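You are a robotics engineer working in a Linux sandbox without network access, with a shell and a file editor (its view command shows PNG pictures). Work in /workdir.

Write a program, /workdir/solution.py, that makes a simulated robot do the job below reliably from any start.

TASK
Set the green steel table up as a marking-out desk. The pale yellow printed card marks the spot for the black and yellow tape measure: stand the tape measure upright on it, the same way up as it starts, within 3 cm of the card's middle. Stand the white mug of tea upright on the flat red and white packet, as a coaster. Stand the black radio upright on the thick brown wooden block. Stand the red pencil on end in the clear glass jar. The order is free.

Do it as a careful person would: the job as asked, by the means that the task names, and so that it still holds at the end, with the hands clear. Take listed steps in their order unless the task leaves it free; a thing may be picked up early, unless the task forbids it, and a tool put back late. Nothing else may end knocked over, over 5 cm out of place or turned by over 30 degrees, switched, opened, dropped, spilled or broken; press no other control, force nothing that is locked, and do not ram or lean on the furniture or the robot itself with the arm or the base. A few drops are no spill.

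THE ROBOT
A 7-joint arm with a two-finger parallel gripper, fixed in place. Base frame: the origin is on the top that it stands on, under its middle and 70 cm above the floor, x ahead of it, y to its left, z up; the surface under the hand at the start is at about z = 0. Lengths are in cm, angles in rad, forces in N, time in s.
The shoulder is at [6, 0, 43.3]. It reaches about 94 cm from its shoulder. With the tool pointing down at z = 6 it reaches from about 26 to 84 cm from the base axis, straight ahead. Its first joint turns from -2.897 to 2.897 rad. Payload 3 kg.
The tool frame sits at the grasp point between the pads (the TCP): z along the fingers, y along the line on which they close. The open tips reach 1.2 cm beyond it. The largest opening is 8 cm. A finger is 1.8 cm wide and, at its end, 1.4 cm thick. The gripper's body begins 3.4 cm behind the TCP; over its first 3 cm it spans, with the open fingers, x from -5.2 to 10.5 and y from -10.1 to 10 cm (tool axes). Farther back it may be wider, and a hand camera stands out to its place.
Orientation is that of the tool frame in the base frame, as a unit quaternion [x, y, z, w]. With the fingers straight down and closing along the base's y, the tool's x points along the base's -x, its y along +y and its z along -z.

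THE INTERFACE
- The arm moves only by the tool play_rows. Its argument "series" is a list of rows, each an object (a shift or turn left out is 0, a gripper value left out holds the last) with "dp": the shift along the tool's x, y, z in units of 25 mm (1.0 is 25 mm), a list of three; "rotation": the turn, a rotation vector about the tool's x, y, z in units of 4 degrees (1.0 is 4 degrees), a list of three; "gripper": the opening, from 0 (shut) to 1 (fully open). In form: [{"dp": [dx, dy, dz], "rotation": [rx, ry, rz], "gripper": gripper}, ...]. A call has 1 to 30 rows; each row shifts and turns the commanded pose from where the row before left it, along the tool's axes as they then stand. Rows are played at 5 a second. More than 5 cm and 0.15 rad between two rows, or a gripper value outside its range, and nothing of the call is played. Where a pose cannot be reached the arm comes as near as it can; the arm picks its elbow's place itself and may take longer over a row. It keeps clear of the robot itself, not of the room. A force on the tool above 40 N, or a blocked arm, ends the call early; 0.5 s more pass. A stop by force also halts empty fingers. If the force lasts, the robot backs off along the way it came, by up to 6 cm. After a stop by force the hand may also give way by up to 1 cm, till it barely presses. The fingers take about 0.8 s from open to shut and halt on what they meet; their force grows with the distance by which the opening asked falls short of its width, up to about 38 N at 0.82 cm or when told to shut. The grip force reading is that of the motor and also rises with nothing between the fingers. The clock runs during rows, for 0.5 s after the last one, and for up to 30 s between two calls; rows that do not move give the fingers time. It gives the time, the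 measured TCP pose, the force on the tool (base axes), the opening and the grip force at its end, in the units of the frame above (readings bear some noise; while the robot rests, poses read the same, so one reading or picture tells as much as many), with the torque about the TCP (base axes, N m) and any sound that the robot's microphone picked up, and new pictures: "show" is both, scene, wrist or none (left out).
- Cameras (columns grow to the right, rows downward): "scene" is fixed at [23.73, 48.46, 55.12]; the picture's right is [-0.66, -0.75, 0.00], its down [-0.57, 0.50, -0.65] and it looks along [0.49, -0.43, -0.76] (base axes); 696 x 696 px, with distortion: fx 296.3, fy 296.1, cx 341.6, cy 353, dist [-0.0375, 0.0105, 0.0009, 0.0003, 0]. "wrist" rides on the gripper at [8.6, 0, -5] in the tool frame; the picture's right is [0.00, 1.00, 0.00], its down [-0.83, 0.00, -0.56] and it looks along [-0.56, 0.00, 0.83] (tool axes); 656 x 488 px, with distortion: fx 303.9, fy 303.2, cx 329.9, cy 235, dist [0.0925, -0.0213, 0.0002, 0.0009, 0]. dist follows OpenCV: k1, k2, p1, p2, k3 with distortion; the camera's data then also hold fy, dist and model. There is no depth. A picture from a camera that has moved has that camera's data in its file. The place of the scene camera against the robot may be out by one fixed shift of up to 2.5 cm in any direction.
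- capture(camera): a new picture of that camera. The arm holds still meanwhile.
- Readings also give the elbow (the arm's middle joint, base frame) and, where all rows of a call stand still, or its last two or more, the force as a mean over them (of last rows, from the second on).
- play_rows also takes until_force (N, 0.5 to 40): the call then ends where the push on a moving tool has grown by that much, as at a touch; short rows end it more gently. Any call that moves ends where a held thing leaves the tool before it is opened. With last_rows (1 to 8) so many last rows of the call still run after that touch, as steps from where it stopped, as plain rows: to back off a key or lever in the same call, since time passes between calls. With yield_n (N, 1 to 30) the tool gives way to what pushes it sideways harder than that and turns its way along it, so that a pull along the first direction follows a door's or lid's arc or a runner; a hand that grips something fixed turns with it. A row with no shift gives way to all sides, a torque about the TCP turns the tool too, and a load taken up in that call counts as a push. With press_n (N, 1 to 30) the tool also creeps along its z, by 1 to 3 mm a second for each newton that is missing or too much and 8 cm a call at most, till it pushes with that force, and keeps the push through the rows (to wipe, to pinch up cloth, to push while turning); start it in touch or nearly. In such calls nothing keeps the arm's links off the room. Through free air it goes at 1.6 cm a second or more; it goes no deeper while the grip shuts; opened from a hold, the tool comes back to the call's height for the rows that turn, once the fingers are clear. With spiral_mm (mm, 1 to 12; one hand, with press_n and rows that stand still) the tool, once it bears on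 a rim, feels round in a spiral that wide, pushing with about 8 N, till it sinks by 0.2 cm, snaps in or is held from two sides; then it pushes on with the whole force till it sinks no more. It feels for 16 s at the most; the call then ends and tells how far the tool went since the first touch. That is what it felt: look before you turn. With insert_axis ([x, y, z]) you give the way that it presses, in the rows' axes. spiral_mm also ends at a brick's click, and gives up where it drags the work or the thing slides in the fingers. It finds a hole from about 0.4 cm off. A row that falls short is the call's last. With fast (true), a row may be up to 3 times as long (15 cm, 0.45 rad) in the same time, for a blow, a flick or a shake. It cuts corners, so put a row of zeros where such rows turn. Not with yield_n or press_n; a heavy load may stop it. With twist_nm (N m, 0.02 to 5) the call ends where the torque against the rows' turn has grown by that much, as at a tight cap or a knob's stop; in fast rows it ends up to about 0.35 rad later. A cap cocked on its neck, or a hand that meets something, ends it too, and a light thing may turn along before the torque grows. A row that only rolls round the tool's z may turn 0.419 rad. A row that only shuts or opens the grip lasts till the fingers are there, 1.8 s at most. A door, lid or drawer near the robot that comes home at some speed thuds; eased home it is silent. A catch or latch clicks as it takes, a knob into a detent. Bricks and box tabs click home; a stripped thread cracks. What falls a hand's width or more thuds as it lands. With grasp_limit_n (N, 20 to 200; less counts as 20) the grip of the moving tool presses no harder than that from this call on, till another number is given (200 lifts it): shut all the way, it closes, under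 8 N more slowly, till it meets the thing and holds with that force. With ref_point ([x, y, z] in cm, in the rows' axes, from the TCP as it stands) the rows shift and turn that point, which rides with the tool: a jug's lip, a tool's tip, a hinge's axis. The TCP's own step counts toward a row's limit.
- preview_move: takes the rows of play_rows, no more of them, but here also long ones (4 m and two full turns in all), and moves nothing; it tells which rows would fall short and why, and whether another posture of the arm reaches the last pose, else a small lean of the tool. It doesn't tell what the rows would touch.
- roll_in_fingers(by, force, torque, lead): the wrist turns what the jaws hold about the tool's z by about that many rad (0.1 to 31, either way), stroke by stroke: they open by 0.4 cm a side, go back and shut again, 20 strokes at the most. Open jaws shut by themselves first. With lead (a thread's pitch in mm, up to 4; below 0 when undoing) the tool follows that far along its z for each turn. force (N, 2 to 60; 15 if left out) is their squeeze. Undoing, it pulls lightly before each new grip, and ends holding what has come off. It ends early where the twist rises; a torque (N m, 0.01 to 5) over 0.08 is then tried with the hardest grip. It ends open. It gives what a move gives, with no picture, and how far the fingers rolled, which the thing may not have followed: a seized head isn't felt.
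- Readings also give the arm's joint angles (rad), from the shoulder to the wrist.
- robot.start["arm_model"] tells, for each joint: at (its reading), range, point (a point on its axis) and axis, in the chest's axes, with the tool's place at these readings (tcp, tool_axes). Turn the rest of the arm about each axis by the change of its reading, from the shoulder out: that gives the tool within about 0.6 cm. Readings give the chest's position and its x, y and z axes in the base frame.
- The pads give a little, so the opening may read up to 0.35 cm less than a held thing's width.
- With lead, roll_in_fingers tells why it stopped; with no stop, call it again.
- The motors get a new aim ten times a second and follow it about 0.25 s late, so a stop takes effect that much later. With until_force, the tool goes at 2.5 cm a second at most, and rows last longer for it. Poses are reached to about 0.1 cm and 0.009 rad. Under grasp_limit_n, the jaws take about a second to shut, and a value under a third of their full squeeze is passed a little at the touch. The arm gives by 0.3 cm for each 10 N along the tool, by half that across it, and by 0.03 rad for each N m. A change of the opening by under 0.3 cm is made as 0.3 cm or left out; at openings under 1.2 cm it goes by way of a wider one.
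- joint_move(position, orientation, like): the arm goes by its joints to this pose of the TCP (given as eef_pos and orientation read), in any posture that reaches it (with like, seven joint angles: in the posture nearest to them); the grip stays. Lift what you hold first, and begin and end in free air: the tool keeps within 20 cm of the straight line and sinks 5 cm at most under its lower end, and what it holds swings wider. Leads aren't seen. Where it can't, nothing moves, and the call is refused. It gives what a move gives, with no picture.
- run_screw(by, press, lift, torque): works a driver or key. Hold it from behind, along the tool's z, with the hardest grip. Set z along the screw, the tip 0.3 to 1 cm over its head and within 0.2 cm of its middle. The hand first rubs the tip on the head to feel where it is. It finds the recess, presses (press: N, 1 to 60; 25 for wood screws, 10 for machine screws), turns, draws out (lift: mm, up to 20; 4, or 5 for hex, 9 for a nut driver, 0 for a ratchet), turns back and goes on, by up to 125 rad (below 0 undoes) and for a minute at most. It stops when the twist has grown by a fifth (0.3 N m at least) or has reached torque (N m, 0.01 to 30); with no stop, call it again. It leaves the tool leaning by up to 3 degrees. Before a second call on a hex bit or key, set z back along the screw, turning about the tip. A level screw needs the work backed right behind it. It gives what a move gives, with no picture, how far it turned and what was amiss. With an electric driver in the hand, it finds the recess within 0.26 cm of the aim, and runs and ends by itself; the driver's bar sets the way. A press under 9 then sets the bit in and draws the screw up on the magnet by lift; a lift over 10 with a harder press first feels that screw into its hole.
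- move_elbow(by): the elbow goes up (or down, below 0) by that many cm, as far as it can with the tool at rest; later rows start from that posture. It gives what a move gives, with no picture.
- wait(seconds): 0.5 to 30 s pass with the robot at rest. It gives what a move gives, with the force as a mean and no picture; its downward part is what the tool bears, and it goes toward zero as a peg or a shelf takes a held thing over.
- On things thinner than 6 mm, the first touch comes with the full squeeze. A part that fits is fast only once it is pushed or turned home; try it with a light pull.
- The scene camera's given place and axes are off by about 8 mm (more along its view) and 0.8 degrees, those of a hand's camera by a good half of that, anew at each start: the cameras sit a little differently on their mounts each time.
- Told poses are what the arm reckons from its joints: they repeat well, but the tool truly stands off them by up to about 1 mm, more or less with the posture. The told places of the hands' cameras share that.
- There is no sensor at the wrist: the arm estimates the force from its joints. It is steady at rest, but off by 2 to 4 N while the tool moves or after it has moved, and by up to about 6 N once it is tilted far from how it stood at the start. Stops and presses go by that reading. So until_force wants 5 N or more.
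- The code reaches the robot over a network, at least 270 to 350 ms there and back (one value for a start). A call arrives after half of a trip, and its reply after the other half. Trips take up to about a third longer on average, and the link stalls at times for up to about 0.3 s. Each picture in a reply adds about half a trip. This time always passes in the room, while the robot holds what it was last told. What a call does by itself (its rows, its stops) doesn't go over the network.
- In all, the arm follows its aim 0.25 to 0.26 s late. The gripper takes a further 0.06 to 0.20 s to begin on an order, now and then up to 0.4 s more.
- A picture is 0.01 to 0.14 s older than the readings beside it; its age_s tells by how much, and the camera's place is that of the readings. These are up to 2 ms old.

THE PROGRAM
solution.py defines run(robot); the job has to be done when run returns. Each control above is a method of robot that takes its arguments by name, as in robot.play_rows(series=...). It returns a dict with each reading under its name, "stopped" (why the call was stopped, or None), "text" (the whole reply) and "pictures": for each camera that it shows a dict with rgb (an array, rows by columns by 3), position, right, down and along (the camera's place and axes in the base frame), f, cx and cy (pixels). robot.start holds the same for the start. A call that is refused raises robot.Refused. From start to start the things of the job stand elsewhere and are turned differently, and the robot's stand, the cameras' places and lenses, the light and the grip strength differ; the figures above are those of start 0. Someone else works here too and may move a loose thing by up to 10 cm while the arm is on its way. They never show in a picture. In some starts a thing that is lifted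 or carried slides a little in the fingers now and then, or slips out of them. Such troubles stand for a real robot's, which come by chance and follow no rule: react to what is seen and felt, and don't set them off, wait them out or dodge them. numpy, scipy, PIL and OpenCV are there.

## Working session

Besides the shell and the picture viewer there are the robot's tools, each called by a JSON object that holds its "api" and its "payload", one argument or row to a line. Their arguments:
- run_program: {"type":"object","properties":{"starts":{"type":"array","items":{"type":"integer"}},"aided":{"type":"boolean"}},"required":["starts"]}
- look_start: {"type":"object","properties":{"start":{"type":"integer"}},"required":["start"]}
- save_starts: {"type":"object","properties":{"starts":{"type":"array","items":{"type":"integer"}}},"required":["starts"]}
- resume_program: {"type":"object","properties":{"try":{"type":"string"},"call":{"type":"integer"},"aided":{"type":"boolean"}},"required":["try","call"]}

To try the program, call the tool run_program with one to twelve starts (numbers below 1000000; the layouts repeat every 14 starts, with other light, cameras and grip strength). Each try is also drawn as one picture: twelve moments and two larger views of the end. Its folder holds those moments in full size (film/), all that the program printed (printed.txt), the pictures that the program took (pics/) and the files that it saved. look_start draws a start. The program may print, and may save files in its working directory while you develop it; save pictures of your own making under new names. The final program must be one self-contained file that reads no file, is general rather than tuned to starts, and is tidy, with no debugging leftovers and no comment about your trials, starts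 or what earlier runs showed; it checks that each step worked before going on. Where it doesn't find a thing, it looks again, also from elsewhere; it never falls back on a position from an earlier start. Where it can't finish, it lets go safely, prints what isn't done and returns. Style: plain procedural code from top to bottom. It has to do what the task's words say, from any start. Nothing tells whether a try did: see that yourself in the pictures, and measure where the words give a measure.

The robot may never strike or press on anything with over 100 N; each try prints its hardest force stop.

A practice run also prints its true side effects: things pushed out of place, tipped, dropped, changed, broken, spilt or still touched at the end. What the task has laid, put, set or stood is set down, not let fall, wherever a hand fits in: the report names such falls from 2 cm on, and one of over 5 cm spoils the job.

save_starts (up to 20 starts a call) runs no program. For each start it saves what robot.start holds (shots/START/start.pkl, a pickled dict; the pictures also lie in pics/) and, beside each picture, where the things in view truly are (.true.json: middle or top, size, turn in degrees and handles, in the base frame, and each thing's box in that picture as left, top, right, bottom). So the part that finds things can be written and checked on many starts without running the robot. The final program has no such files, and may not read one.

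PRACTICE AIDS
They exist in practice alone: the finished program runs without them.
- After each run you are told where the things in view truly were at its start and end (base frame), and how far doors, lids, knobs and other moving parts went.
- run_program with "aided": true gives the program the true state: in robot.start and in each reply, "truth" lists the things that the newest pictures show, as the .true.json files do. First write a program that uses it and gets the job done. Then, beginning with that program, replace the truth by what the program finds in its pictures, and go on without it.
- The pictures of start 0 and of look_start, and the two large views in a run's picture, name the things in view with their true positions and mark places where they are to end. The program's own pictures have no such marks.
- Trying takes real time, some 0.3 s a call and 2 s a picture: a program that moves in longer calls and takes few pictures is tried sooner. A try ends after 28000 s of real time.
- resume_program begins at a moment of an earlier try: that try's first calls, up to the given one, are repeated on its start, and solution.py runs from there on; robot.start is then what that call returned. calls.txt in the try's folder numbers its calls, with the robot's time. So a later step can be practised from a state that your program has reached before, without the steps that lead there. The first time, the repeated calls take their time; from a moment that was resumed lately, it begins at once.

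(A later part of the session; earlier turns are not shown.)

View /workdir/v/a.png

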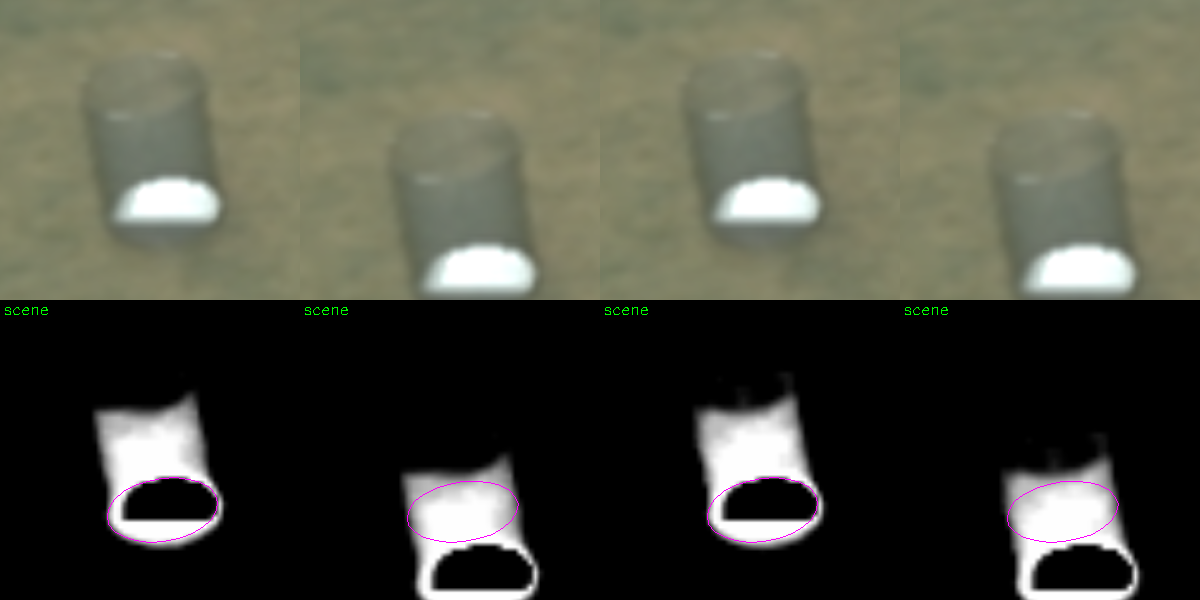

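```bash
cd /workdir; ls; wc -l src/*.py; cat src/25_shapes.py
```

```text
build.sh
cal.py
colours.pkl
data.py
devlib.py
ds
ex.py
fix2.npy
geo.py
lib.py
meas.py
mk.sh
mont.py
mounts.pkl
o0.txt
o1.txt
o2.txt
pics
rep.py
runs
shots
solution.py
src
src_v1
src_v2
src_v3
src_v4
src_v5
src_v6
src_v7
start0
t1.py
t10.py
t11.py
t12.py
t13.py
t14.py
t15.py
t16.py
t17.py
t18.py
t19.py
t2.py
t3.py
t4.py
t5.py
t6.py
t7.py
t8.py
t9.py
tab.py
tplan.py
u1.py
u10.py
u11.py
u12.py
u13.py
u14.py
u15.py
u16.py
u17.py
u18.py
u19.py
u2.py
u20.py
u21.py
u22.py
u23.py
u24.py
u25.py
u26.py
u27.py
u28.py
u29.py
u3.pkl
u3.py
u30.py
u31.py
u32.py
u33.py
u34.py
u35.py
u4.py
u40.py
u41.py
u42.py
u43.py
u44.py
u45.py
u46.py
u47.py
u48.py
u49.py
u5.py
u50.py
u51.py
u52.py
u53.py
u54.py
u55.py
u56.py
u57.py
u58.py
u59.py
u6.py
u60.py
u61.py
u62.py
u63.py
u64.py
u65.py
u66.py
u67.py
u68.py
u69.py
u7.py
u70.py
u71.py
u72.py
u73.py
u74.py
u75.py
u76.py
u77.py
u78.py
u79.py
u8.py
u80.py
u81.py
u9.py
v
    8 src/00_head.py
   52 src/10_geometry.py
  205 src/20_camera.py
  180 src/25_shapes.py
  161 src/27_track.py
  181 src/30_arm.py
  307 src/40_plan.py
  109 src/50_move.py
   96 src/60_look.py
  256 src/70_job.py
   70 src/aided_main.py
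   52 src/dev_log.py
   12 src/x_hang.py
   13 src/x_hop.py
    6 src/x_main.py
    7 src/x_rel.py
   20 src/x_slide.py
 1735 total
# ---------------------------------------------------------------------------
# Finding things
# ---------------------------------------------------------------------------

def box(x, y, low, high, bevel=0.0):
    """The corners of a box with these half sizes and heights, its edges rounded by the bevel."""
    cuts = bevel * np.array([*(1 - np.eye(3)), *(0.3 + 0.7 * np.eye(3))]) if bevel else np.zeros((1, 3))
    corners = [lattice((-1, 1), (-1, 1), (-1, 1)) * (np.array([x, y, (high - low) / 2]) - cut) for cut in cuts]
    return np.vstack(corners) + (0, 0, (high + low) / 2)


DOME = [(-3.4, 0), (3.4, 0)] + [(3.4 * np.cos(a), 3.2 + 3.4 * np.sin(a)) for a in np.linspace(0, np.pi, 11)]
MUG_HANDLE = np.array([(4.9, 0, 8.1), (6, 0, 8), (6.9, 0, 7), (7.1, 0, 5.7),
                       (6.8, 0, 4.4), (5.9, 0, 3.1), (4.9, 0, 2.6)])

# The convex body by which each thing is known, in its own frame, and the smaller parts that stand out from it.
BODY = {
    "radio": box(12.8, 4.2, 0.9, 15.55, 1.6),
    "block": box(14, 7, 0, 6),
    "packet": box(5.5, 5.5, 0, 2.5),
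    "mug": np.vstack([ring(3.65, 0), ring(4.05, 9.55)]),
    "tape": np.array([(x, y, z) for x, z in DOME for y in (-1.6, 1.6)]),
    "card": box(6.35, 3.8, 0, 0.1),
    "pencil": box(5.5, 0.65, 0, 0.8, 0.25),
    "jar": ring(3.17, 0.3),
}
PARTS = {"radio": box(9.6, 0.7, 15, 19.1), "mug": box(1.9, 0.8, 2, 8.6) + (5.7, 0, 0),
         "jar": np.vstack([ring(3.5, 0), ring(3.5, 9)])}
FAINT = ("card", "jar")
PLATE = lattice(np.linspace(-20.5, 16, 6), np.linspace(-15, 22.5, 6), (0, 10.3))


def likeness(view, name):
    """How well each pixel's colour suits the thing, from -1 to 1."""
    if name not in view:
        light, red, yellow = np.moveaxis(view["colour"], 2, 0)
        is_grey = np.minimum((-0.13 - yellow) / 0.05, (0.1 - red) / 0.04)
        is_black = np.minimum((-0.158 - yellow - 0.19 * light) / 0.075, (0.12 - red) / 0.04)
        is_tea = np.minimum((red - 0.06) / 0.04, (-0.5 - light) / 0.2)
        is_yellow = np.minimum((yellow - 0.15) / 0.07, (0.25 - red) / 0.05)
        is_glossy_red = np.minimum.reduce([(light - 0.12) / 0.06, (red - 0.145) / 0.035, (-0.02 - yellow) / 0.03])
        rules = {
            "radio": np.minimum(is_black, (0.38 - light) / 0.12),
            "block": np.minimum.reduce([(red - 0.1 - 0.4 * np.clip(yellow, -0.15, 0.03)) / 0.04, (0.33 - red) / 0.05,
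                                        (0.16 - yellow) / 0.05]),
            "packet": np.maximum(is_grey, (red - 0.24) / 0.1),
            "mug": np.maximum(is_grey, is_tea),
            "tape": np.maximum(np.minimum(is_black, -light / 0.12), is_yellow),
            "card": np.minimum((light - 0.24) / 0.18, (0.09 - red) / 0.04),
            "pencil": np.maximum((red - 0.32) / 0.12, is_glossy_red),
            "jar": np.minimum.reduce([(-0.13 - yellow - 0.08 * light) / 0.04, (0.45 - np.abs(light + 0.05)) / 0.1,
                                      (0.01 - red) / 0.03]),
        }
        for key, rule in rules.items():
            view[key] = cv2.morphologyEx(np.clip(rule, -1, 1).astype(np.float32), cv2.MORPH_CLOSE, np.ones((3, 3)))
    return view[name]


def pixel_values(image, pixels):
    pixels = np.clip(pixels, -9, 9999).astype(np.float32)
    return cv2.remap(image, pixels.reshape(len(pixels), -1, 2), None, cv2.INTER_LINEAR).reshape(pixels.shape[:-1])


def unhidden(view, name, things, bottom):
    """The pixels in which neither the robot nor another thing may hide a thing that stands at that height."""
    free, matrix = view["free"].copy(), projection(view)
    paint(free, matrix, PLATE, 0, 2)
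    for other, pose in things.items():
        if other != name and (name, other) != ("pencil", "jar"):
            for body in (apply(pose, shapes[other]) for shapes in (BODY, PARTS) if other in shapes):
                if body[:, 2].max() > bottom + 0.3:
                    paint(free, matrix, body, 0, 2)
    return free.astype(np.float32)


def outline(matrix, body, count=64):
    """Points along the outline of a convex body as a camera sees it, and the outward ways in the picture."""
    pixels, depth = project(matrix, body)
    body, pixels = body[depth > 1.5], pixels[depth > 1.5]
    if len(body) < 4:
        return np.zeros((0, 3)), np.zeros((0, 2))
    first = cv2.convexHull(pixels.astype(np.float32), returnPoints=False)[:, 0]
    second = np.roll(first, -1)
    ends = np.append(0, np.cumsum(np.linalg.norm(body[second] - body[first], axis=1)))
    side, share = np.divmod(np.interp((np.arange(count) + 0.5) / count * ends[-1], ends, np.arange(len(ends))), 1)
    first, second = first[side.astype(int)], second[side.astype(int)]
    way = pixels[second] - pixels[first]
    way = way[:, ::-1] * (1, -1) / np.maximum(np.linalg.norm(way, axis=1, keepdims=True), 1e-6)
    return body[first] + share[:, None] * (body[second] - body[first]), way


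def find_edges(view, free, name, pose, reach):
    """Seeks the edge across a thing's outline: points in sight, their ways and pixel sizes, offsets and strengths."""
    matrix = projection(view)
    points, ways = outline(matrix, apply(pose, BODY[name]))
    pixels, depth = project(matrix, points)
    if len(points):
        across = pixels[:, None] + np.arange(-4, 5, 2)[:, None] * ways[:, None]
        rays = camera_pose(view)[:3, 3] - points
        steep = rays[:, 2] / np.linalg.norm(rays, axis=1) > (0.45 if name in FAINT else 0.15)
        shown = steep & (pixel_values(free, across).min(1) > 0.9)
        points, ways, pixels, depth = points[shown], ways[shown], pixels[shown], depth[shown]
    if not len(points):
        return points, ways, depth, depth, depth
    size = depth / view["lens"][0, 0]
    step = np.clip(reach / size / 8, 1.0 if name == "jar" else 0.6, 4)
    across = pixels[:, None] + (np.arange(-11, 12) * step[:, None])[..., None] * ways[:, None]
    kernel = np.float32([[1, 1, 1, 0, -1, -1, -1]]) / 3
    drop = cv2.filter2D(pixel_values(likeness(view, name), across), -1, kernel)
    drop = (drop * cv2.erode(pixel_values(free, across), np.ones((1, 7))))[:, 3:-3]
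    best = np.argmax(drop * (1 - 0.4 * (np.arange(-8, 9) / 8) ** 2), 1)
    peak = np.maximum(drop - 0.6 * drop[np.arange(len(best)), best][:, None], 0)
    peak = peak * (np.abs(np.arange(17) - best[:, None]) < 3) + 1e-6
    offset = peak @ np.arange(-8, 9) / peak.sum(1) * step * size
    return points, ways, size, offset, drop[np.arange(len(best)), best]


def fit(name, pose, views, things):
    """Slides and turns the thing on its level to fit the views: its pose, how well it agrees, how much is in sight."""
    frees = [unhidden(view, name, things, pose[2, 3]) for view in views]
    for reach in (2.0, 1.2, 0.7, 0.5):
        normal, pull = 4 * np.eye(3), np.zeros(3)
        nudges = pose @ np.array([shift(x=0.01), shift(y=0.01), turn(z=0.0015)]) @ np.linalg.inv(pose)
        for view, free in zip(views, frees):
            points, ways, size, offset, strength = find_edges(view, free, name, pose, reach)
            slide = project(projection(view), apply(nudges, points))[0] - project(projection(view), points)[0]
            slope = (slide * ways).sum(2) * size / 0.01
            weight = np.clip(strength - 0.4, 0, 1) / (1 + (2.5 * offset / reach) ** 2) / (0.01 + size ** 2)
            normal += slope * weight @ slope.T
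            pull += slope * weight @ offset
        x, y, spin = np.clip(np.linalg.solve(normal, pull), -reach, reach)
        pose = pose @ shift(x, y) @ turn(z=0.0 if name in ("mug", "jar") else 0.15 * spin)
    return (pose, *agreement(name, pose, views, frees))


def agreement(name, pose, views, frees):
    """How well the views bear a pose out, from 0 to 1, and how many whole outlines they show together."""
    middle, score, total, sight = apply(pose, BODY[name]).mean(0), 0.0, 1e-9, 0.0
    for view, free in zip(views, frees):
        points, _, size, offset, strength = find_edges(view, free, name, pose, 0.6)
        if len(points):
            inner = project(projection(view), middle + np.array([0.4, 0.75])[:, None, None] * (points - middle))[0]
            shown, alike = pixel_values(free, inner), pixel_values(likeness(view, name), inner)
            filled = (1.7 + np.sum(shown * np.clip(alike + 0.6, 0, 1))) / (2 + shown.sum())
            edged = np.clip((strength - 0.2) / 0.5, 0, 1) * (np.abs(offset) < 0.25 + 1.5 * size)
            weight = 1 / (0.1 + size)
            score, total, sight = score + filled * weight @ edged, total + weight.sum(), sight + len(points) / 64
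    faint = name in FAINT or name == "mug" and pose[2, 3] > 1
    return score / total * (1.3 if faint else 1.0), sight


def candidates(name, views, things, bottom, within=None, count=4):
    """The places on the table where the colours seen from above best match the thing's footprint."""
    heights = np.linspace(*np.percentile(BODY[name][:, 2], (0, 100)), 11)[[1, 5, 8]] + bottom
    filled, seen = 0.0, 1e-3
    for view in views:
        free = unhidden(view, name, things, bottom)
        shown = np.array([from_above(view, free, z, 2) for z in heights])
        layers = [from_above(view, np.where(free > 0, likeness(view, name), 1), z, 2) for z in heights]
        weight = shown.mean(0) ** 3 * np.minimum(sharpness(view, 2), 6)
        filled, seen = filled + weight * np.where(shown > 0.5, layers, 1).min(0), seen + weight
    filled = (filled / (seen + 0.3)).astype(np.float32)
    middle, scores = 36, []
    yaws = np.arange(1 if name in ("mug", "jar") else 18) * np.pi / 18
    for yaw in yaws:
        corners = apply(turn(z=yaw), BODY[name])[:, 1::-1] / (2 * CELL) + middle
        inside = np.zeros((2 * middle + 1,) * 2, np.float32)
        cv2.fillConvexPoly(inside, cv2.convexHull(np.round(corners * 8).astype(np.int32)), 1, shift=3)
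        around = cv2.dilate(inside, np.ones((9, 9))) - cv2.dilate(inside, np.ones((3, 3)))
        inside = cv2.erode(inside, np.ones((1, 1) if name == "pencil" else (3, 3)))
        scores.append(cv2.filter2D(filled, -1, inside / inside.sum() - 0.7 * around / around.sum()))
    best, poses = np.max(scores, 0) * table_cells(11 if name in ("radio", "block") else 3), []
    if within:
        places = cell_places(2 * np.moveaxis(np.indices(best.shape), 0, 2))
        best *= np.linalg.norm(places - things[name][:2, 3], axis=2) < within
    while len(poses) < count and best.max() > 0.3:
        i, j = np.unravel_index(best.argmax(), best.shape)
        poses.append(shift(*cell_places((2 * i, 2 * j)), bottom) @ turn(z=yaws[np.argmax([s[i, j] for s in scores])]))
        cv2.circle(best, (int(j), int(i)), 8, 0, -1)
    return poses
```

```bash
cd /workdir; cat src/27_track.py
```

```text
# ---------------------------------------------------------------------------
# Keeping track of things
# ---------------------------------------------------------------------------

THINGS = {}
SURE = set()
FACING = {}
TIMBER = 2.8

# The packet's red band looks much like the pencil, and the end of a plank like the card.
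STRICT = {"pencil": 0.8, "card": 1.15}


def evidence(view, free, image, points):
    """An image's values at points of the room, and zero where they are out of sight."""
    pixels, depth = project(projection(view), points)
    return pixel_values(image, pixels) * pixel_values(free, pixels) * (depth > 2)


def settle(name, pose, views):
    """Notes a thing's place, the mug turned to where its handle is seen and the pencil with its bare tip at +x."""
    if name in ("mug", "pencil"):
        count = 120 if name == "mug" else 2
        turned = np.array([pose @ turn(z=2 * np.pi * k / count) for k in range(count)])
        score = 0.6 * FACING.get(name, np.zeros(count))
        for view in views:
            free = unhidden(view, name, THINGS, pose[2, 3])
            if name == "pencil":
                pale = np.clip(view["colour"] @ np.float32([1, 1, 0]) - 0.25, 0, 0.3) * (likeness(view, name) < -0.9)
                tips = apply(turned, lattice((5.6, 5.9, 6.2), (-0.15, 0.15), (0.4,)))
                score += evidence(view, free, pale, tips).sum(1)
            else:
                paint(free, projection(view), apply(pose, BODY["mug"]), 0, 1)
                handle = apply(turned, np.vstack([MUG_HANDLE + (0, side, 0) for side in (-0.45, 0.45)]))
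                beyond = apply(turned, (MUG_HANDLE - (4, 0, 5.4)) * 1.6 + (4, 0, 5.4))
                seen = (evidence(view, free, likeness(view, name), handle).sum(1)
                        - evidence(view, free, np.maximum(likeness(view, name), 0), beyond).sum(1))
                score += sum(np.roll(seen, k) * (3 - abs(k)) for k in range(-2, 3))
        pose, FACING[name] = turned[np.argmax(score)], np.roll(score, -np.argmax(score))
    THINGS[name] = pose
    SURE.add(name)


def level_under(name, pose, things):
    """The height of what lies under the thing's middle."""
    spot = np.array([pose[0, 3], pose[1, 3], 1.0])
    return max([TOP[other] for other in ("block", "packet") if name in TARGET and other in things
                and solid_distance(spot, SOLIDS[other], things[other]) < 0], default=0.0)


def standing_pencil(views):
    """The pencil's pose if the views show it standing in the jar, else None."""
    lows, highs = (apply(THINGS["jar"], lattice(*[np.arange(-size, size + 0.1, 0.6)] * 2, (z,)))
                   for size, z in ((2.4, 0.4), (4.2, 11.2)))
    lows, highs = np.repeat(lows, len(highs), 0), np.tile(highs, (len(lows), 1))
    points = lows[:, None] + np.linspace(0.1, 0.95, 9)[:, None] * (highs - lows)[:, None]
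    score = np.zeros(len(points))
    for view in views:
        red = np.maximum(likeness(view, "pencil"), 0)
        score += evidence(view, unhidden(view, "pencil", THINGS, 0.0), red, points).mean(1)
    best = np.argmax(score)
    if score[best] < 0.55:
        return None
    way = (highs[best] - lows[best]) / np.linalg.norm(highs[best] - lows[best])
    axis = np.cross((1, 0, 0), way)
    return shift(*lows[best] + 5.5 * way) @ turn(*axis / np.linalg.norm(axis) * np.arccos(way[0])) @ shift(z=-0.4)


def is_standing(name):
    return name == "pencil" and abs(THINGS[name][2, 0]) > 0.7


def locate(name, views, within=None, least=0.62):
    """Seeks the thing all over the table, or within that distance of its last place; true if it is found."""
    pose = standing_pencil(views) if name == "pencil" and "jar" in THINGS else None
    if pose is not None:
        THINGS[name] = pose
        SURE.update((name, "jar"))
        return True
    for level in (0.0, TOP["packet"], TOP["block"]) if name in TARGET else (0.0,):
        fits = [fit(name, pose, views, THINGS) for pose in candidates(name, views, THINGS, level, within)
                if level_under(name, pose, THINGS) == level and not (name in FAINT and is_taken(name, pose))]
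        fits = [(agreed * sight / (sight + 0.5), pose) for pose, agreed, sight in fits
                if agreed > max(least, STRICT.get(name, 0.0)) and sight > 0.55]
        if fits:
            pose = max(fits, key=lambda found: found[0])[1]
            if name not in THINGS or not near(pose, THINGS[name], 1.0, 0.2):
                FACING.pop(name, None)
            settle(name, pose, views)
            return True
    return False


def track(name, views, closely=True):
    """Checks the thing against new views, seeks it nearby if they disagree, and notes whether its place is sure."""
    if name == "jar" and in_place("pencil"):
        name = "pencil"
    if name not in THINGS or is_standing(name):
        if closely:
            SURE.discard(name)
            locate(name, views)
        return
    pose, agreed, sight = fit(name, THINGS[name], views, THINGS)
    if sight < (0.25 if closely else 0.6):
        return
    stays = near(pose, THINGS[name], 1.0, 0.2)
    if not closely and any(in_place(job) for job in TARGET if name in (job, TARGET[job])):
        # Stacked things blur into each other from afar: such a view only confirms them, or calls for a closer one.
        (SURE.add if stays and agreed > 0.52 else SURE.discard)(name)
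        return
    if not (stays and agreed > (0.9 if closely else 0.7)) and locate(name, views, 18.0, max(0.62, agreed + 0.08)):
        return
    if agreed > 0.52:
        SURE.add(name)
        if closely or not stays:
            settle(name, pose, views)
    elif agreed < 0.27 or closely and name != "jar":
        SURE.discard(name)


def moved(before, slack):
    """The things that are now seen farther than the slack from where they were."""
    return {name for name in THINGS if name not in before or not near(before[name], THINGS[name], slack, slack / 5)}


def in_place(name):
    """Whether the thing, where it was last seen, stands well on its target."""
    if name not in THINGS or TARGET[name] not in THINGS:
        return False
    local = np.linalg.inv(THINGS[TARGET[name]]) @ THINGS[name]
    if name == "pencil":
        return is_standing(name) and np.linalg.norm(local[:3, 3] - (0, 0, 5.7)) < 3.2
    if abs(local[2, 3] - TOP[TARGET[name]]) > 0.5:
        return False
    if name == "radio":
        return (np.abs(apply(local, lattice((-11, 11), (-3.3, 3.3), (0,)))[:, :2]) < (14, 7)).all()
    return np.linalg.norm(local[:2, 3]) < 2.2


def map_clutter(views):
    """Notes how far each cell of the map is from the loose timber that lies on the table."""
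    pale, seen = 0.0, 1e-3
    for view in views:
        free = unhidden(view, None, THINGS, -1.0)
        weight = from_above(view, free, TIMBER - 0.5, 2) * sharpness(view, 2) ** 2
        pale = pale + weight * from_above(view, (view["colour"][..., 0] > 0.24).astype(np.float32), TIMBER - 0.5, 2)
        seen = seen + weight
    pale = ((pale > 0.5 * seen) & (table_cells(-3) > 0)).astype(np.uint8)
    timber = pale & cv2.dilate(cv2.morphologyEx(pale, cv2.MORPH_OPEN, np.ones((7, 7))), np.ones((7, 7)))
    TABLE["clutter"] = 2 * CELL * cv2.distanceTransform(1 - timber, cv2.DIST_L2, 5)


def is_taken(name, pose):
    """Whether timber or another thing stands where the card or the jar seems to be."""
    allowed = ("pencil", "card", "tape" if name == "card" else "jar")
    return room_distance(raised(pose, 1.0)[:3, 3], THINGS, allowed) < 2.3


def clutter_distance(points):
    cells = np.round((points[..., :2] - CORNER) / (2 * CELL)).astype(int).clip(0, np.array(TABLE["clutter"].shape) - 1)
    return np.hypot(TABLE["clutter"][cells[..., 0], cells[..., 1]], np.maximum(points[..., 2] - TIMBER, 0))
```

```bash
cd /workdir; cat src/70_job.py
```

```text
# ---------------------------------------------------------------------------
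# The jobs
# ---------------------------------------------------------------------------

HELD_GAP = {"mug": (0.25, 1.9), "tape": (2.6, 3.7), "pencil": (0.6, 1.6), "radio": (0.6, 1.6)}
MOST_TRIES = 12
HOP = 1.2
BALKED = []


def whole_way(plan):
    """Poses from over the thing to its goal, few enough for one preview."""
    low = swing(plan, np.linspace(0, plan["step"], 9), plan["low"]) if plan["step"] else []
    high = swing(plan, np.linspace(plan["step"], 1, 9), plan["lift"])
    return [*way_out(plan["start"])[-2::-1], *low, *high, plan["place"]]


def choose_plan(robot, plans):
    """Takes the hand to the station of the best plan that the robot can follow, and gives that plan."""
    for _ in range(6):
        plans = [plan for plan in plans if not any(near(plan["start"], pose, 0.5, 0.05) for pose in BALKED)]
        if not plans or not rise(robot):
            break
        if jump(robot, way_out(plans[0]["start"])[-1]):
            for plan in [plan for plan in plans if plan["grasp"] is plans[0]["grasp"]][:3]:
                if in_reach(robot, whole_way(plan)):
                    return plan
        BALKED.append(plans[0]["start"])
    return None


def is_pinched(name):
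    return NOW["reply"]["finger_gap"] > HELD_GAP[name][0]


def burden():
    """The weight that the hand has taken on since it gripped; below zero if it presses down."""
    return NOW["unladen"] - NOW["reply"]["contact_force"][2]


def is_pressed(plan):
    return plan["name"] == "pencil" and not plan["lift"]


def pick_up(robot, plan, slack):
    """Comes down on the thing, watching whether it stays where it was, and grips it; true if it is in the fingers."""
    name, before = plan["name"], dict(THINGS)
    arrived = go(robot, way_out(plan["start"])[3:1:-1], gap=0.0 if is_pressed(plan) else OPENING[name])
    for corner in (1, 0, None):
        if not arrived:
            BALKED.append(plan["start"])
            return False
        views = look(robot, name)
        if corner is None and fit(name, THINGS[name], views, THINGS)[1] > 0.28:
            # Right at the fingers, glare or a handle may hide much of the outline.
            SURE.add(name)
        if name not in SURE or name in moved(before, 1.2) or moved(before, slack):
            return False
        if corner is not None:
            pose = way_out(THINGS[name] @ plan["grasp"])[corner]
            arrived = go(robot, [raised(pose, 0.8 * is_pressed(plan))], 6, until_force=12)
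    if is_pressed(plan):
        return go(robot, [THINGS[name] @ plan["grasp"]], 0.6)
    NOW["unladen"] = NOW["reply"]["contact_force"][2]
    if set_gap(robot, 0.0) < HELD_GAP[name][1] and (is_pinched(name) or name == "radio"):
        return True
    set_gap(robot, OPENING[name])
    SURE.discard(name)
    return False


def still_held(robot, plan):
    """Whether the thing is still in the hand; shut fingers may bear the radio, which weight or sight then shows."""
    name = plan["name"]
    pose = NOW["tool"] @ np.linalg.inv(plan["grasp"])
    held = is_pinched(name) or is_pressed(plan) or name == "radio" and (
        burden() > 6 or fit(name, pose, take_views(robot, "wrist"), {})[1] > 0.5)
    if held:
        THINGS[name] = pose
    return held


def is_there(target, slack):
    return target in (None, "card", *SURE) or slack > 2


def is_unchanged(robot, plan, slack):
    """Looks round with the thing in the hand; true if its target is there and nothing else has moved."""
    before = dict(THINGS)
    look(robot, plan["target"], held=plan["name"])
    return not moved(before, slack) - {plan["name"]} and is_there(plan["target"], slack)


def carry_along(robot, plan, begin, end, height, climb=0.0):
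    """Takes the held thing along a part of its way, climbing by so much to the height; true if it is still held."""
    def way(shares):
        return swing(plan, begin + shares * (end - begin), height - climb * (1 - shares))

    first = way(np.zeros(1))
    guard = {"until_force": 8} if first[0, 2, 3] < NOW["aim"][2, 3] - 0.2 else {}
    return (go(robot, first, 6, **guard) and still_held(robot, plan)
            and travel(robot, eased(way, 12 if height else 4)) and still_held(robot, plan))


def has_slid(robot, plan, depth, level):
    """Dips the thing toward that level, which it meets only if it has slid in the fingers; notes its new hold."""
    name = plan["name"]
    if not (is_pinched(name) and feel_down(robot, depth, 7)):
        return False
    pose = NOW["tool"] @ np.linalg.inv(plan["grasp"])
    THINGS[name] = raised(pose, level - apply(pose, SURFACE[name])[:, 2].min())
    plan["grasp"] = np.linalg.inv(THINGS[name]) @ NOW["tool"]
    plan["place"] = plan["goal"] @ plan["grasp"]
    return True


def can_stay(plan):
    """Whether a thing that has slid can stand on what it touches, till it is gripped anew."""
    pose = THINGS[plan["name"]]
    return plan["name"] != "pencil" and (pose[2, 3] < 0.5 or near(pose, plan["goal"], 4.2, np.pi))


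def set_down(robot, plan, offset, slack):
    """Lowers the thing onto its goal, shifted by the offset; true if it rests there and the target has stayed."""
    name, target, before = plan["name"], plan["target"], dict(THINGS)
    place, over = offset @ plan["place"], offset @ NOW["aim"]
    if not go(robot, [over, raised(place, min(HEADROOM + 0.2, over[2, 3] - place[2, 3]))], 8, until_force=8):
        return False
    if not (feel_down(robot, NOW["aim"][2, 3] - place[2, 3] + HEADROOM, 7) and (name == "radio" or is_pinched(name))):
        SURE.discard(target)
        return False
    THINGS[name] = offset @ plan["goal"]
    look(robot, target, held=name)
    return target not in moved(before, 1.5) and (target != "jar" or is_there(target, slack))


def carry(robot, plan, slack):
    """Takes the held thing to its goal, checking the grip and the target on the way; true once it can be let go."""
    name, target, step, before = plan["name"], plan["target"], plan["step"], dict(THINGS)
    plan["start"] = NOW["aim"]
    in_sight = [share for share, pose in zip(SHARES, swing(plan, SHARES, plan["low"])) if target and share <= step
                and sight_from(pose, target, {**THINGS, name: pose @ np.linalg.inv(plan["grasp"])}) > 0.5]
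    halts = sorted({0.0, *in_sight[-1:], step})
    for begin, end in zip(halts, halts[1:]):
        if not (carry_along(robot, plan, begin, end, plan["low"]) and is_unchanged(robot, plan, slack)):
            return False
    if not plan["lift"]:
        return True
    if target and step and has_slid(robot, plan, LOW - 0.7, plan["low"] - LOW):
        plan["target"] = None
        return can_stay(plan)
    # What can slide far down in the fingers crosses in rising hops, so that it drags nothing along if it does.
    hops = bool(target) and name in ("mug", "tape")
    halts = np.linspace(step, 1, 2 + hops * int(plan["length"] * (1 - step) / 4))
    for begin, end in zip(halts, halts[1:]):
        if begin > step and has_slid(robot, plan, HOP, plan["lift"] - HEADROOM) and can_stay(plan):
            return True
        if not carry_along(robot, plan, begin, end, plan["lift"], hops * HOP):
            return False
    return is_unchanged(robot, plan, slack) and set_down(
        robot, plan, shift(*(THINGS[target] - before[target])[:3, 3]) if target else np.eye(4), slack)


def lower(robot, plan):
    """Lowers the held thing just where it is, till it rests on something."""
    for _ in range(12):
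        if NOW["aim"][2, 3] < plan["grasp"][2, 3] or feel_down(robot, 4.5, 7):
            return


def is_hooked(name):
    return name == "radio" and burden() > 6


def let_go(robot, name):
    """Opens the fingers round a resting thing and draws back, opening fully if they catch; true once they are free."""
    rest = NOW["aim"]
    for gap, aside in ((OPENING[name], 0.0), (8.0, 0.0), (8.0, 1.5), (8.0, -1.5), (8.0, 0.0)):
        # Pads that still bear some of the radio's weight would drag its bar along, so they go down onto its top.
        for _ in range(12):
            if name == "radio" and burden() > -1:
                go(robot, [raised(NOW["aim"], -0.15)], 2)
        set_gap(robot, gap)
        clear = NOW["aim"] @ shift(y=aside)
        go(robot, [clear, raised(clear, 0.7 * (name == "radio"))], 0.5, gap)
        if not is_hooked(name) and go(robot, way_out(NOW["aim"])[1:2], 6, gap, until_force=12) and not is_hooked(name):
            return True
        go(robot, [rest], 3, gap, until_force=15)
    return False


def plan_anew(plan, origin, onward):
    """A new way for the thing in the hand: on to its target if that is safe, else down onto a clear spot."""
    name, target = plan["name"], plan["target"]
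    here = [dict(plan, start=NOW["aim"], joints=np.array(NOW["reply"]["joint angles"]), cost=0.0)]
    plans = plan_carry(here, THINGS, target) if onward and target in SURE else []
    if not plans:
        plans = plan_carry(here, THINGS, None, [(origin, 4.0), *free_spots(name, THINGS, (0.0,))], not plan["lift"])
    return plans[0] if plans else None


def do_job(robot, name, tries):
    """One try at a job, ending with a look at where the thing now is; false only if the hand is left caught."""
    target = TARGET[name]
    if not (find(robot, target) and find(robot, name)) or in_place(name):
        return True
    plan = choose_plan(robot, plan_job(name, THINGS)) or choose_plan(robot, plan_detour(name, THINGS))
    slack = 1.2 if tries < 5 else 3.0
    if plan is None:
        SURE.discard(name)
    if plan is None or not pick_up(robot, plan, slack):
        return True
    origin, rests = THINGS[name], carry(robot, plan, slack)
    for again in range(4):
        new = not rests and still_held(robot, plan) and plan_anew(plan, origin, again < 2)
        if not new:
            break
        plan, rests = new, carry(robot, new, slack)
    held = rests or name == "radio" or not plan["lift"] or still_held(robot, plan)
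    if not rests:
        THINGS[name] = grounded(NOW["tool"] @ np.linalg.inv(plan["grasp"]))
        if held:
            lower(robot, plan)
    if held and not let_go(robot, name):
        return False
    FACING.pop(name, None)
    SURE.clear()
    if find(robot, name) and name == "tape":
        SURE.discard(target)
        find(robot, target)
    return True


def run(robot):
    for memory in (NOW, THINGS, SURE, FACING, BALKED):
        memory.clear()
    load_arm(robot.start)
    take_note(robot.start, tool_pose(robot.start))
    survey(robot)
    tries = dict.fromkeys(TARGET, 0)
    while True:
        todo = tuple(name for name in TARGET if name in THINGS and TARGET[name] in THINGS and tries[name] < MOST_TRIES)
        if all(in_place(name) for name in todo):
            todo = tuple(name for name in todo if find(robot, TARGET[name]) and find(robot, name))
        todo = tuple(name for name in todo if not in_place(name))
        if not todo:
            rise(robot)
            break
        name = min(plan_order(todo, THINGS, {})[1], key=lambda name: tries[name] // 6)
        tries[name] += 1
        if not do_job(robot, name, tries[name]):
            print(f"Not done: the open fingers do not come free of the {name}.")
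            break
    for name, target in TARGET.items():
        if not (name in SURE and in_place(name)):
            print(f"Not done: the {name} is not seen standing in its place at the {target}.")
```

```bash
cd /workdir; cat src/60_look.py; cat u81.py; cat u60.py; cat u61.py; cat u7.py
```

```text
# ---------------------------------------------------------------------------
# Looking round
# ---------------------------------------------------------------------------

def take_views(robot, show="both"):
    play(robot, [NOW["aim"]], show=show)
    views = {camera: read_view(camera, NOW["reply"]) for camera in NOW["reply"].get("pictures") or ()}
    NOW["view"] = views.get("wrist", NOW.get("view"))
    return list(views.values())


def look(robot, focus, show="both", held=None):
    """Takes pictures and follows all things in them, the one in focus closely; gives the views."""
    views = take_views(robot, show)
    for name in [name for name in THINGS if name not in (focus, held)]:
        track(name, views, closely=False)
    if focus:
        track(focus, views)
    return views


def sight_from(tool, name, things):
    """The share of the thing's outline that the hand camera would show with the tool at this pose."""
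    last = NOW["view"]
    view = dict(last, pose=tool @ np.linalg.inv(last["tool"]) @ last["pose"])
    points, _ = outline(projection(view), apply(things[name], BODY[name]))
    free = unhidden(view, name, things, things[name][2, 3])
    return evidence(view, free, free, points[None]).sum() / 64 if len(points) else 0.0


def lookouts(name, place, count):
    """Poses high over the table from which the hand camera would see the thing at that place, from different sides."""
    poses = np.array([shift(*place[:2, 3]) @ turn(z=azimuth(place) + yaw) @ shift(-back) @ DOWN @ turn(y=0.2)
                      for yaw, back in product(degrees(-120, 120, 30), (3, 20))])
    poses = station(poses)
    joints, reached = inverse(poses)
    eyes = apply(poses, [(8.6, 0, -5)])[:, 0]
    cost = (strain(joints) + np.linalg.norm(eyes - place[:3, 3], axis=1) / 15
            + 0.2 * np.abs(joints - NOW["reply"]["joint angles"]).max(1)
            - 5 * np.array([sight_from(pose, name, {**THINGS, name: place}) for pose in poses]))
    chosen = []
    for i in np.argsort(cost):
        if reached[i] and len(chosen) < count and all(np.linalg.norm(eyes[i] - eyes[k]) > 16 for k in chosen):
            chosen.append(i)
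    return poses[chosen]


def on_table(point, margin):
    return cv2.pointPolygonTest(TABLE["outline"].astype(np.float32), (float(point[0]), float(point[1])), True) > margin


def find(robot, name):
    """Makes sure where a thing is: looks at its last place from several sides, then all over the table."""
    last = THINGS.get(name, shift(55))
    spots = [shift(*spot) for spot in lattice(np.arange(5, 100, 27), np.arange(-81, 82, 27), (0,))
             if on_table(spot, -8) and 22 < radius(shift(*spot)) < 98]
    spots.sort(key=lambda spot: np.linalg.norm(spot[:2, 3] - last[:2, 3]))
    views = []
    for place, count in [(last, 3)] * (name in THINGS) + [(spot, 1) for spot in spots]:
        for pose in lookouts(name, place, count) if name not in SURE else ():
            if name not in SURE and rise(robot) and jump(robot, pose):
                views = views[-3:] + look(robot, name, "wrist" if views else "both")
                if name not in SURE:
                    locate(name, views)
    return name in SURE


def survey(robot):
    """Sweeps the hand camera over the table, corrects the cameras' mounts, and finds the things and the clutter."""
    TABLE.update(wrist=GREEN_PAINT, scene=GREEN_PAINT, clutter=np.full((1, 1), 50.0),
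                 outline=NOW["tool"][:2, 3] + ring(18, 0, 8)[:, :2])
    MOUNT[:] = 0.0
    views = []
    for camera in ("wrist", "scene"):
        views.append(read_view(camera, robot.start))
        outline_table(views)
    NOW["view"] = views[0]
    go(robot, [raised(NOW["aim"], max(0.0, STATION_HEIGHT - NOW["aim"][2, 3]))], gap=8.0)
    bearings = [shift(*ARM["shoulder"][:2]) @ turn(z=angle) for angle in degrees(-72, 96, 24)]
    for count in range(len(bearings)):
        ahead = [k for k, bearing in enumerate(bearings)
                 if any(on_table(point, -6) for point in apply(bearing, lattice((45, 60, 75), (0,), (0,))))]
        if not ahead:
            break
        side = 1 if count % 2 else -1
        pose = bearings.pop(ahead[0]) @ shift(42, 0, 48) @ turn(z=0.5 * side) @ DOWN @ turn(y=0.17 + 0.13 * side)
        if jump(robot, pose):
            views += take_views(robot, "both" if count == 0 or len(ahead) == 1 else "wrist")
            outline_table(views)
    calibrate(views)
    outline_table(views)
    for name in BODY:
        locate(name, views)
    for name in BODY:
        find(robot, name)
    map_clutter(views)
from u7 import *
import sys
L,TH=views_of('038',250)
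o=[]
J=shift(67.0,-27.7); K=shift(69.3,-34.2)
for r in L:
    if r.get('n') in (20,21,22) and r.get('pictures') or r is L[0]:
        T=r.get('things') or TH
        for cam in r['pictures']:
            v=read_view(cam,r)
            print(r.get('n'),cam,np.round(fit('jar',J,[v],T)[1:],2),np.round(fit('jar',K,[v],T)[1:],2))
            for P in (J,K):
                c=crop(v,'jar',P,cam,150)
                if c is not None and cam=='scene': o.append(c)
mont(o,4,'v/a.png')
from u25 import *
import re
JAR={1:(35,-13.2),2:(64.7,45.9),3:(55.6,35.3),6:(61.3,39.2),11:(39,-23)}
runs=[re.search(r'(\d+)_start(\d+)',f).groups() for p in ('007','01[1-49]','02?') for f in sorted(glob.glob('runs/%s_start*/dev.txt'%p))]
R=[]
for run,s in runs[int(sys.argv[1])::2]:
    s=int(s); L,V=sviews(run,s); M,T0,_=pickle.load(open(f'runs/{run}_start{s}/state.pkl','rb'))
    MOUNT[:]=np.r_[M['wrist'],M['scene'],0,0] if isinstance(M,dict) else M
    V=V[:12]; outline_table(V); T=layout(s%14); known={}; o=[]
    if s%14 in JAR: T.setdefault('jar',shift(*JAR[s%14]))
    for n in BODY:
        if n not in T: o.append('   -        '); continue
        fits=[fit(n,p,V,known) for p in candidates(n,V,known,0.0)]
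        right=[f for f in fits if err(n,f[0],T[n])[0]<1.5]
        wrong=[f for f in fits if err(n,f[0],T[n])[0]>3 and f[2]>.55]
        t=fit(n,T[n],V,known); known[n]=T[n]
        R.append((s,n,bool(right),t[1],t[2],[(f[1],f[2],f[0][:2,3]) for f in wrong]))
pickle.dump(R,open('v/t%s.pkl'%sys.argv[1],'wb'))
from lib import *
R=pickle.load(open('v/t0.pkl','rb'))+pickle.load(open('v/t1.pkl','rb'))
for n in BODY:
    r=[x for x in R if x[1]==n]
    print(n,len(r),'missed',[x[0] for x in r if not x[2]],'lowest',[(x[0],round(float(x[3]),2),round(x[4],1)) for x in sorted(r,key=lambda x:x[3])[:5]],'least sight',round(min(x[4] for x in r),1))
    w=sorted([(round(float(f[0]),2),round(f[1],1),x[0],f[2].round().tolist(),round(float(x[3]),2)) for x in r for f in x[5]],reverse=True)
    print('    false',w[:7])
for n in BODY: print(n,[round(float(np.hypot(T[n][0,3]-6,T[n][1,3]))) for T in map(layout,range(14)) if n in T])
from lib import *
def views_of(run,s):
    L=load(run,s); reset(L[0]); M,T,TH=pickle.load(open(f'runs/{run}_start{s}/state.pkl','rb')); MOUNT[:]=np.r_[M['wrist'],M['scene'],0,0] if isinstance(M,dict) else M; TABLE.update(T)
    return L,TH
def crop(v,n,P,label,size=110,things={}):
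    px,dep=project(projection(v),apply(P,np.vstack([BODY[n],PARTS.get(n,BODY[n])])))
    c=(px.max(0)+px.min(0))/2; h=max(np.ptp(px,axis=0).max()*.75,25); px=px[:len(BODY[n])]
    if dep.min()<2 or not(0<c[0]<v['free'].shape[1] and 0<c[1]<v['free'].shape[0]): return None
    A=np.float32([[size/h,0,size-c[0]*size/h],[0,size/h,size-c[1]*size/h]])
    a=cv2.warpAffine(show(v)//np.where(v['free']>0,1,2).astype(np.uint8)[...,None],A,(2*size,2*size),flags=cv2.INTER_CUBIC)
    b=cv2.cvtColor(cv2.warpAffine(((likeness(v,n)+1)*127).astype(np.uint8),A,(2*size,2*size)),cv2.COLOR_GRAY2BGR)
    cv2.polylines(b,[cv2.convexHull((px@A[:,:2].T+A[:,2]).astype(np.int32))],True,(255,0,255))
    cv2.putText(b,label,(3,14),0,.5,(0,255,0)); return np.vstack([a,b])
if __name__=='__main__':
  o=[]
  for s,J in ((3,shift(55.6,35.3)),(5,shift(38.5,54.9))):
    L,TH=views_of('007',s); oo=[]
    for r in L:
        for cam in r.get('pictures') or ():
            v=read_view(cam,r); T=r.get('things') or {}; P,q,sight=fit('jar',J,[v],T)
            if sight>.5 and q<.55: oo.append(crop(v,'jar',J,'%d #%d %s q%.2f'%(s,r.get('n',0),cam[0],q)))
    oo=[x for x in oo if x is not None]; print(s,len(oo)); o+=oo[::max(1,len(oo)//8)][:8]
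  mont(o,8,'v/a.png')
```

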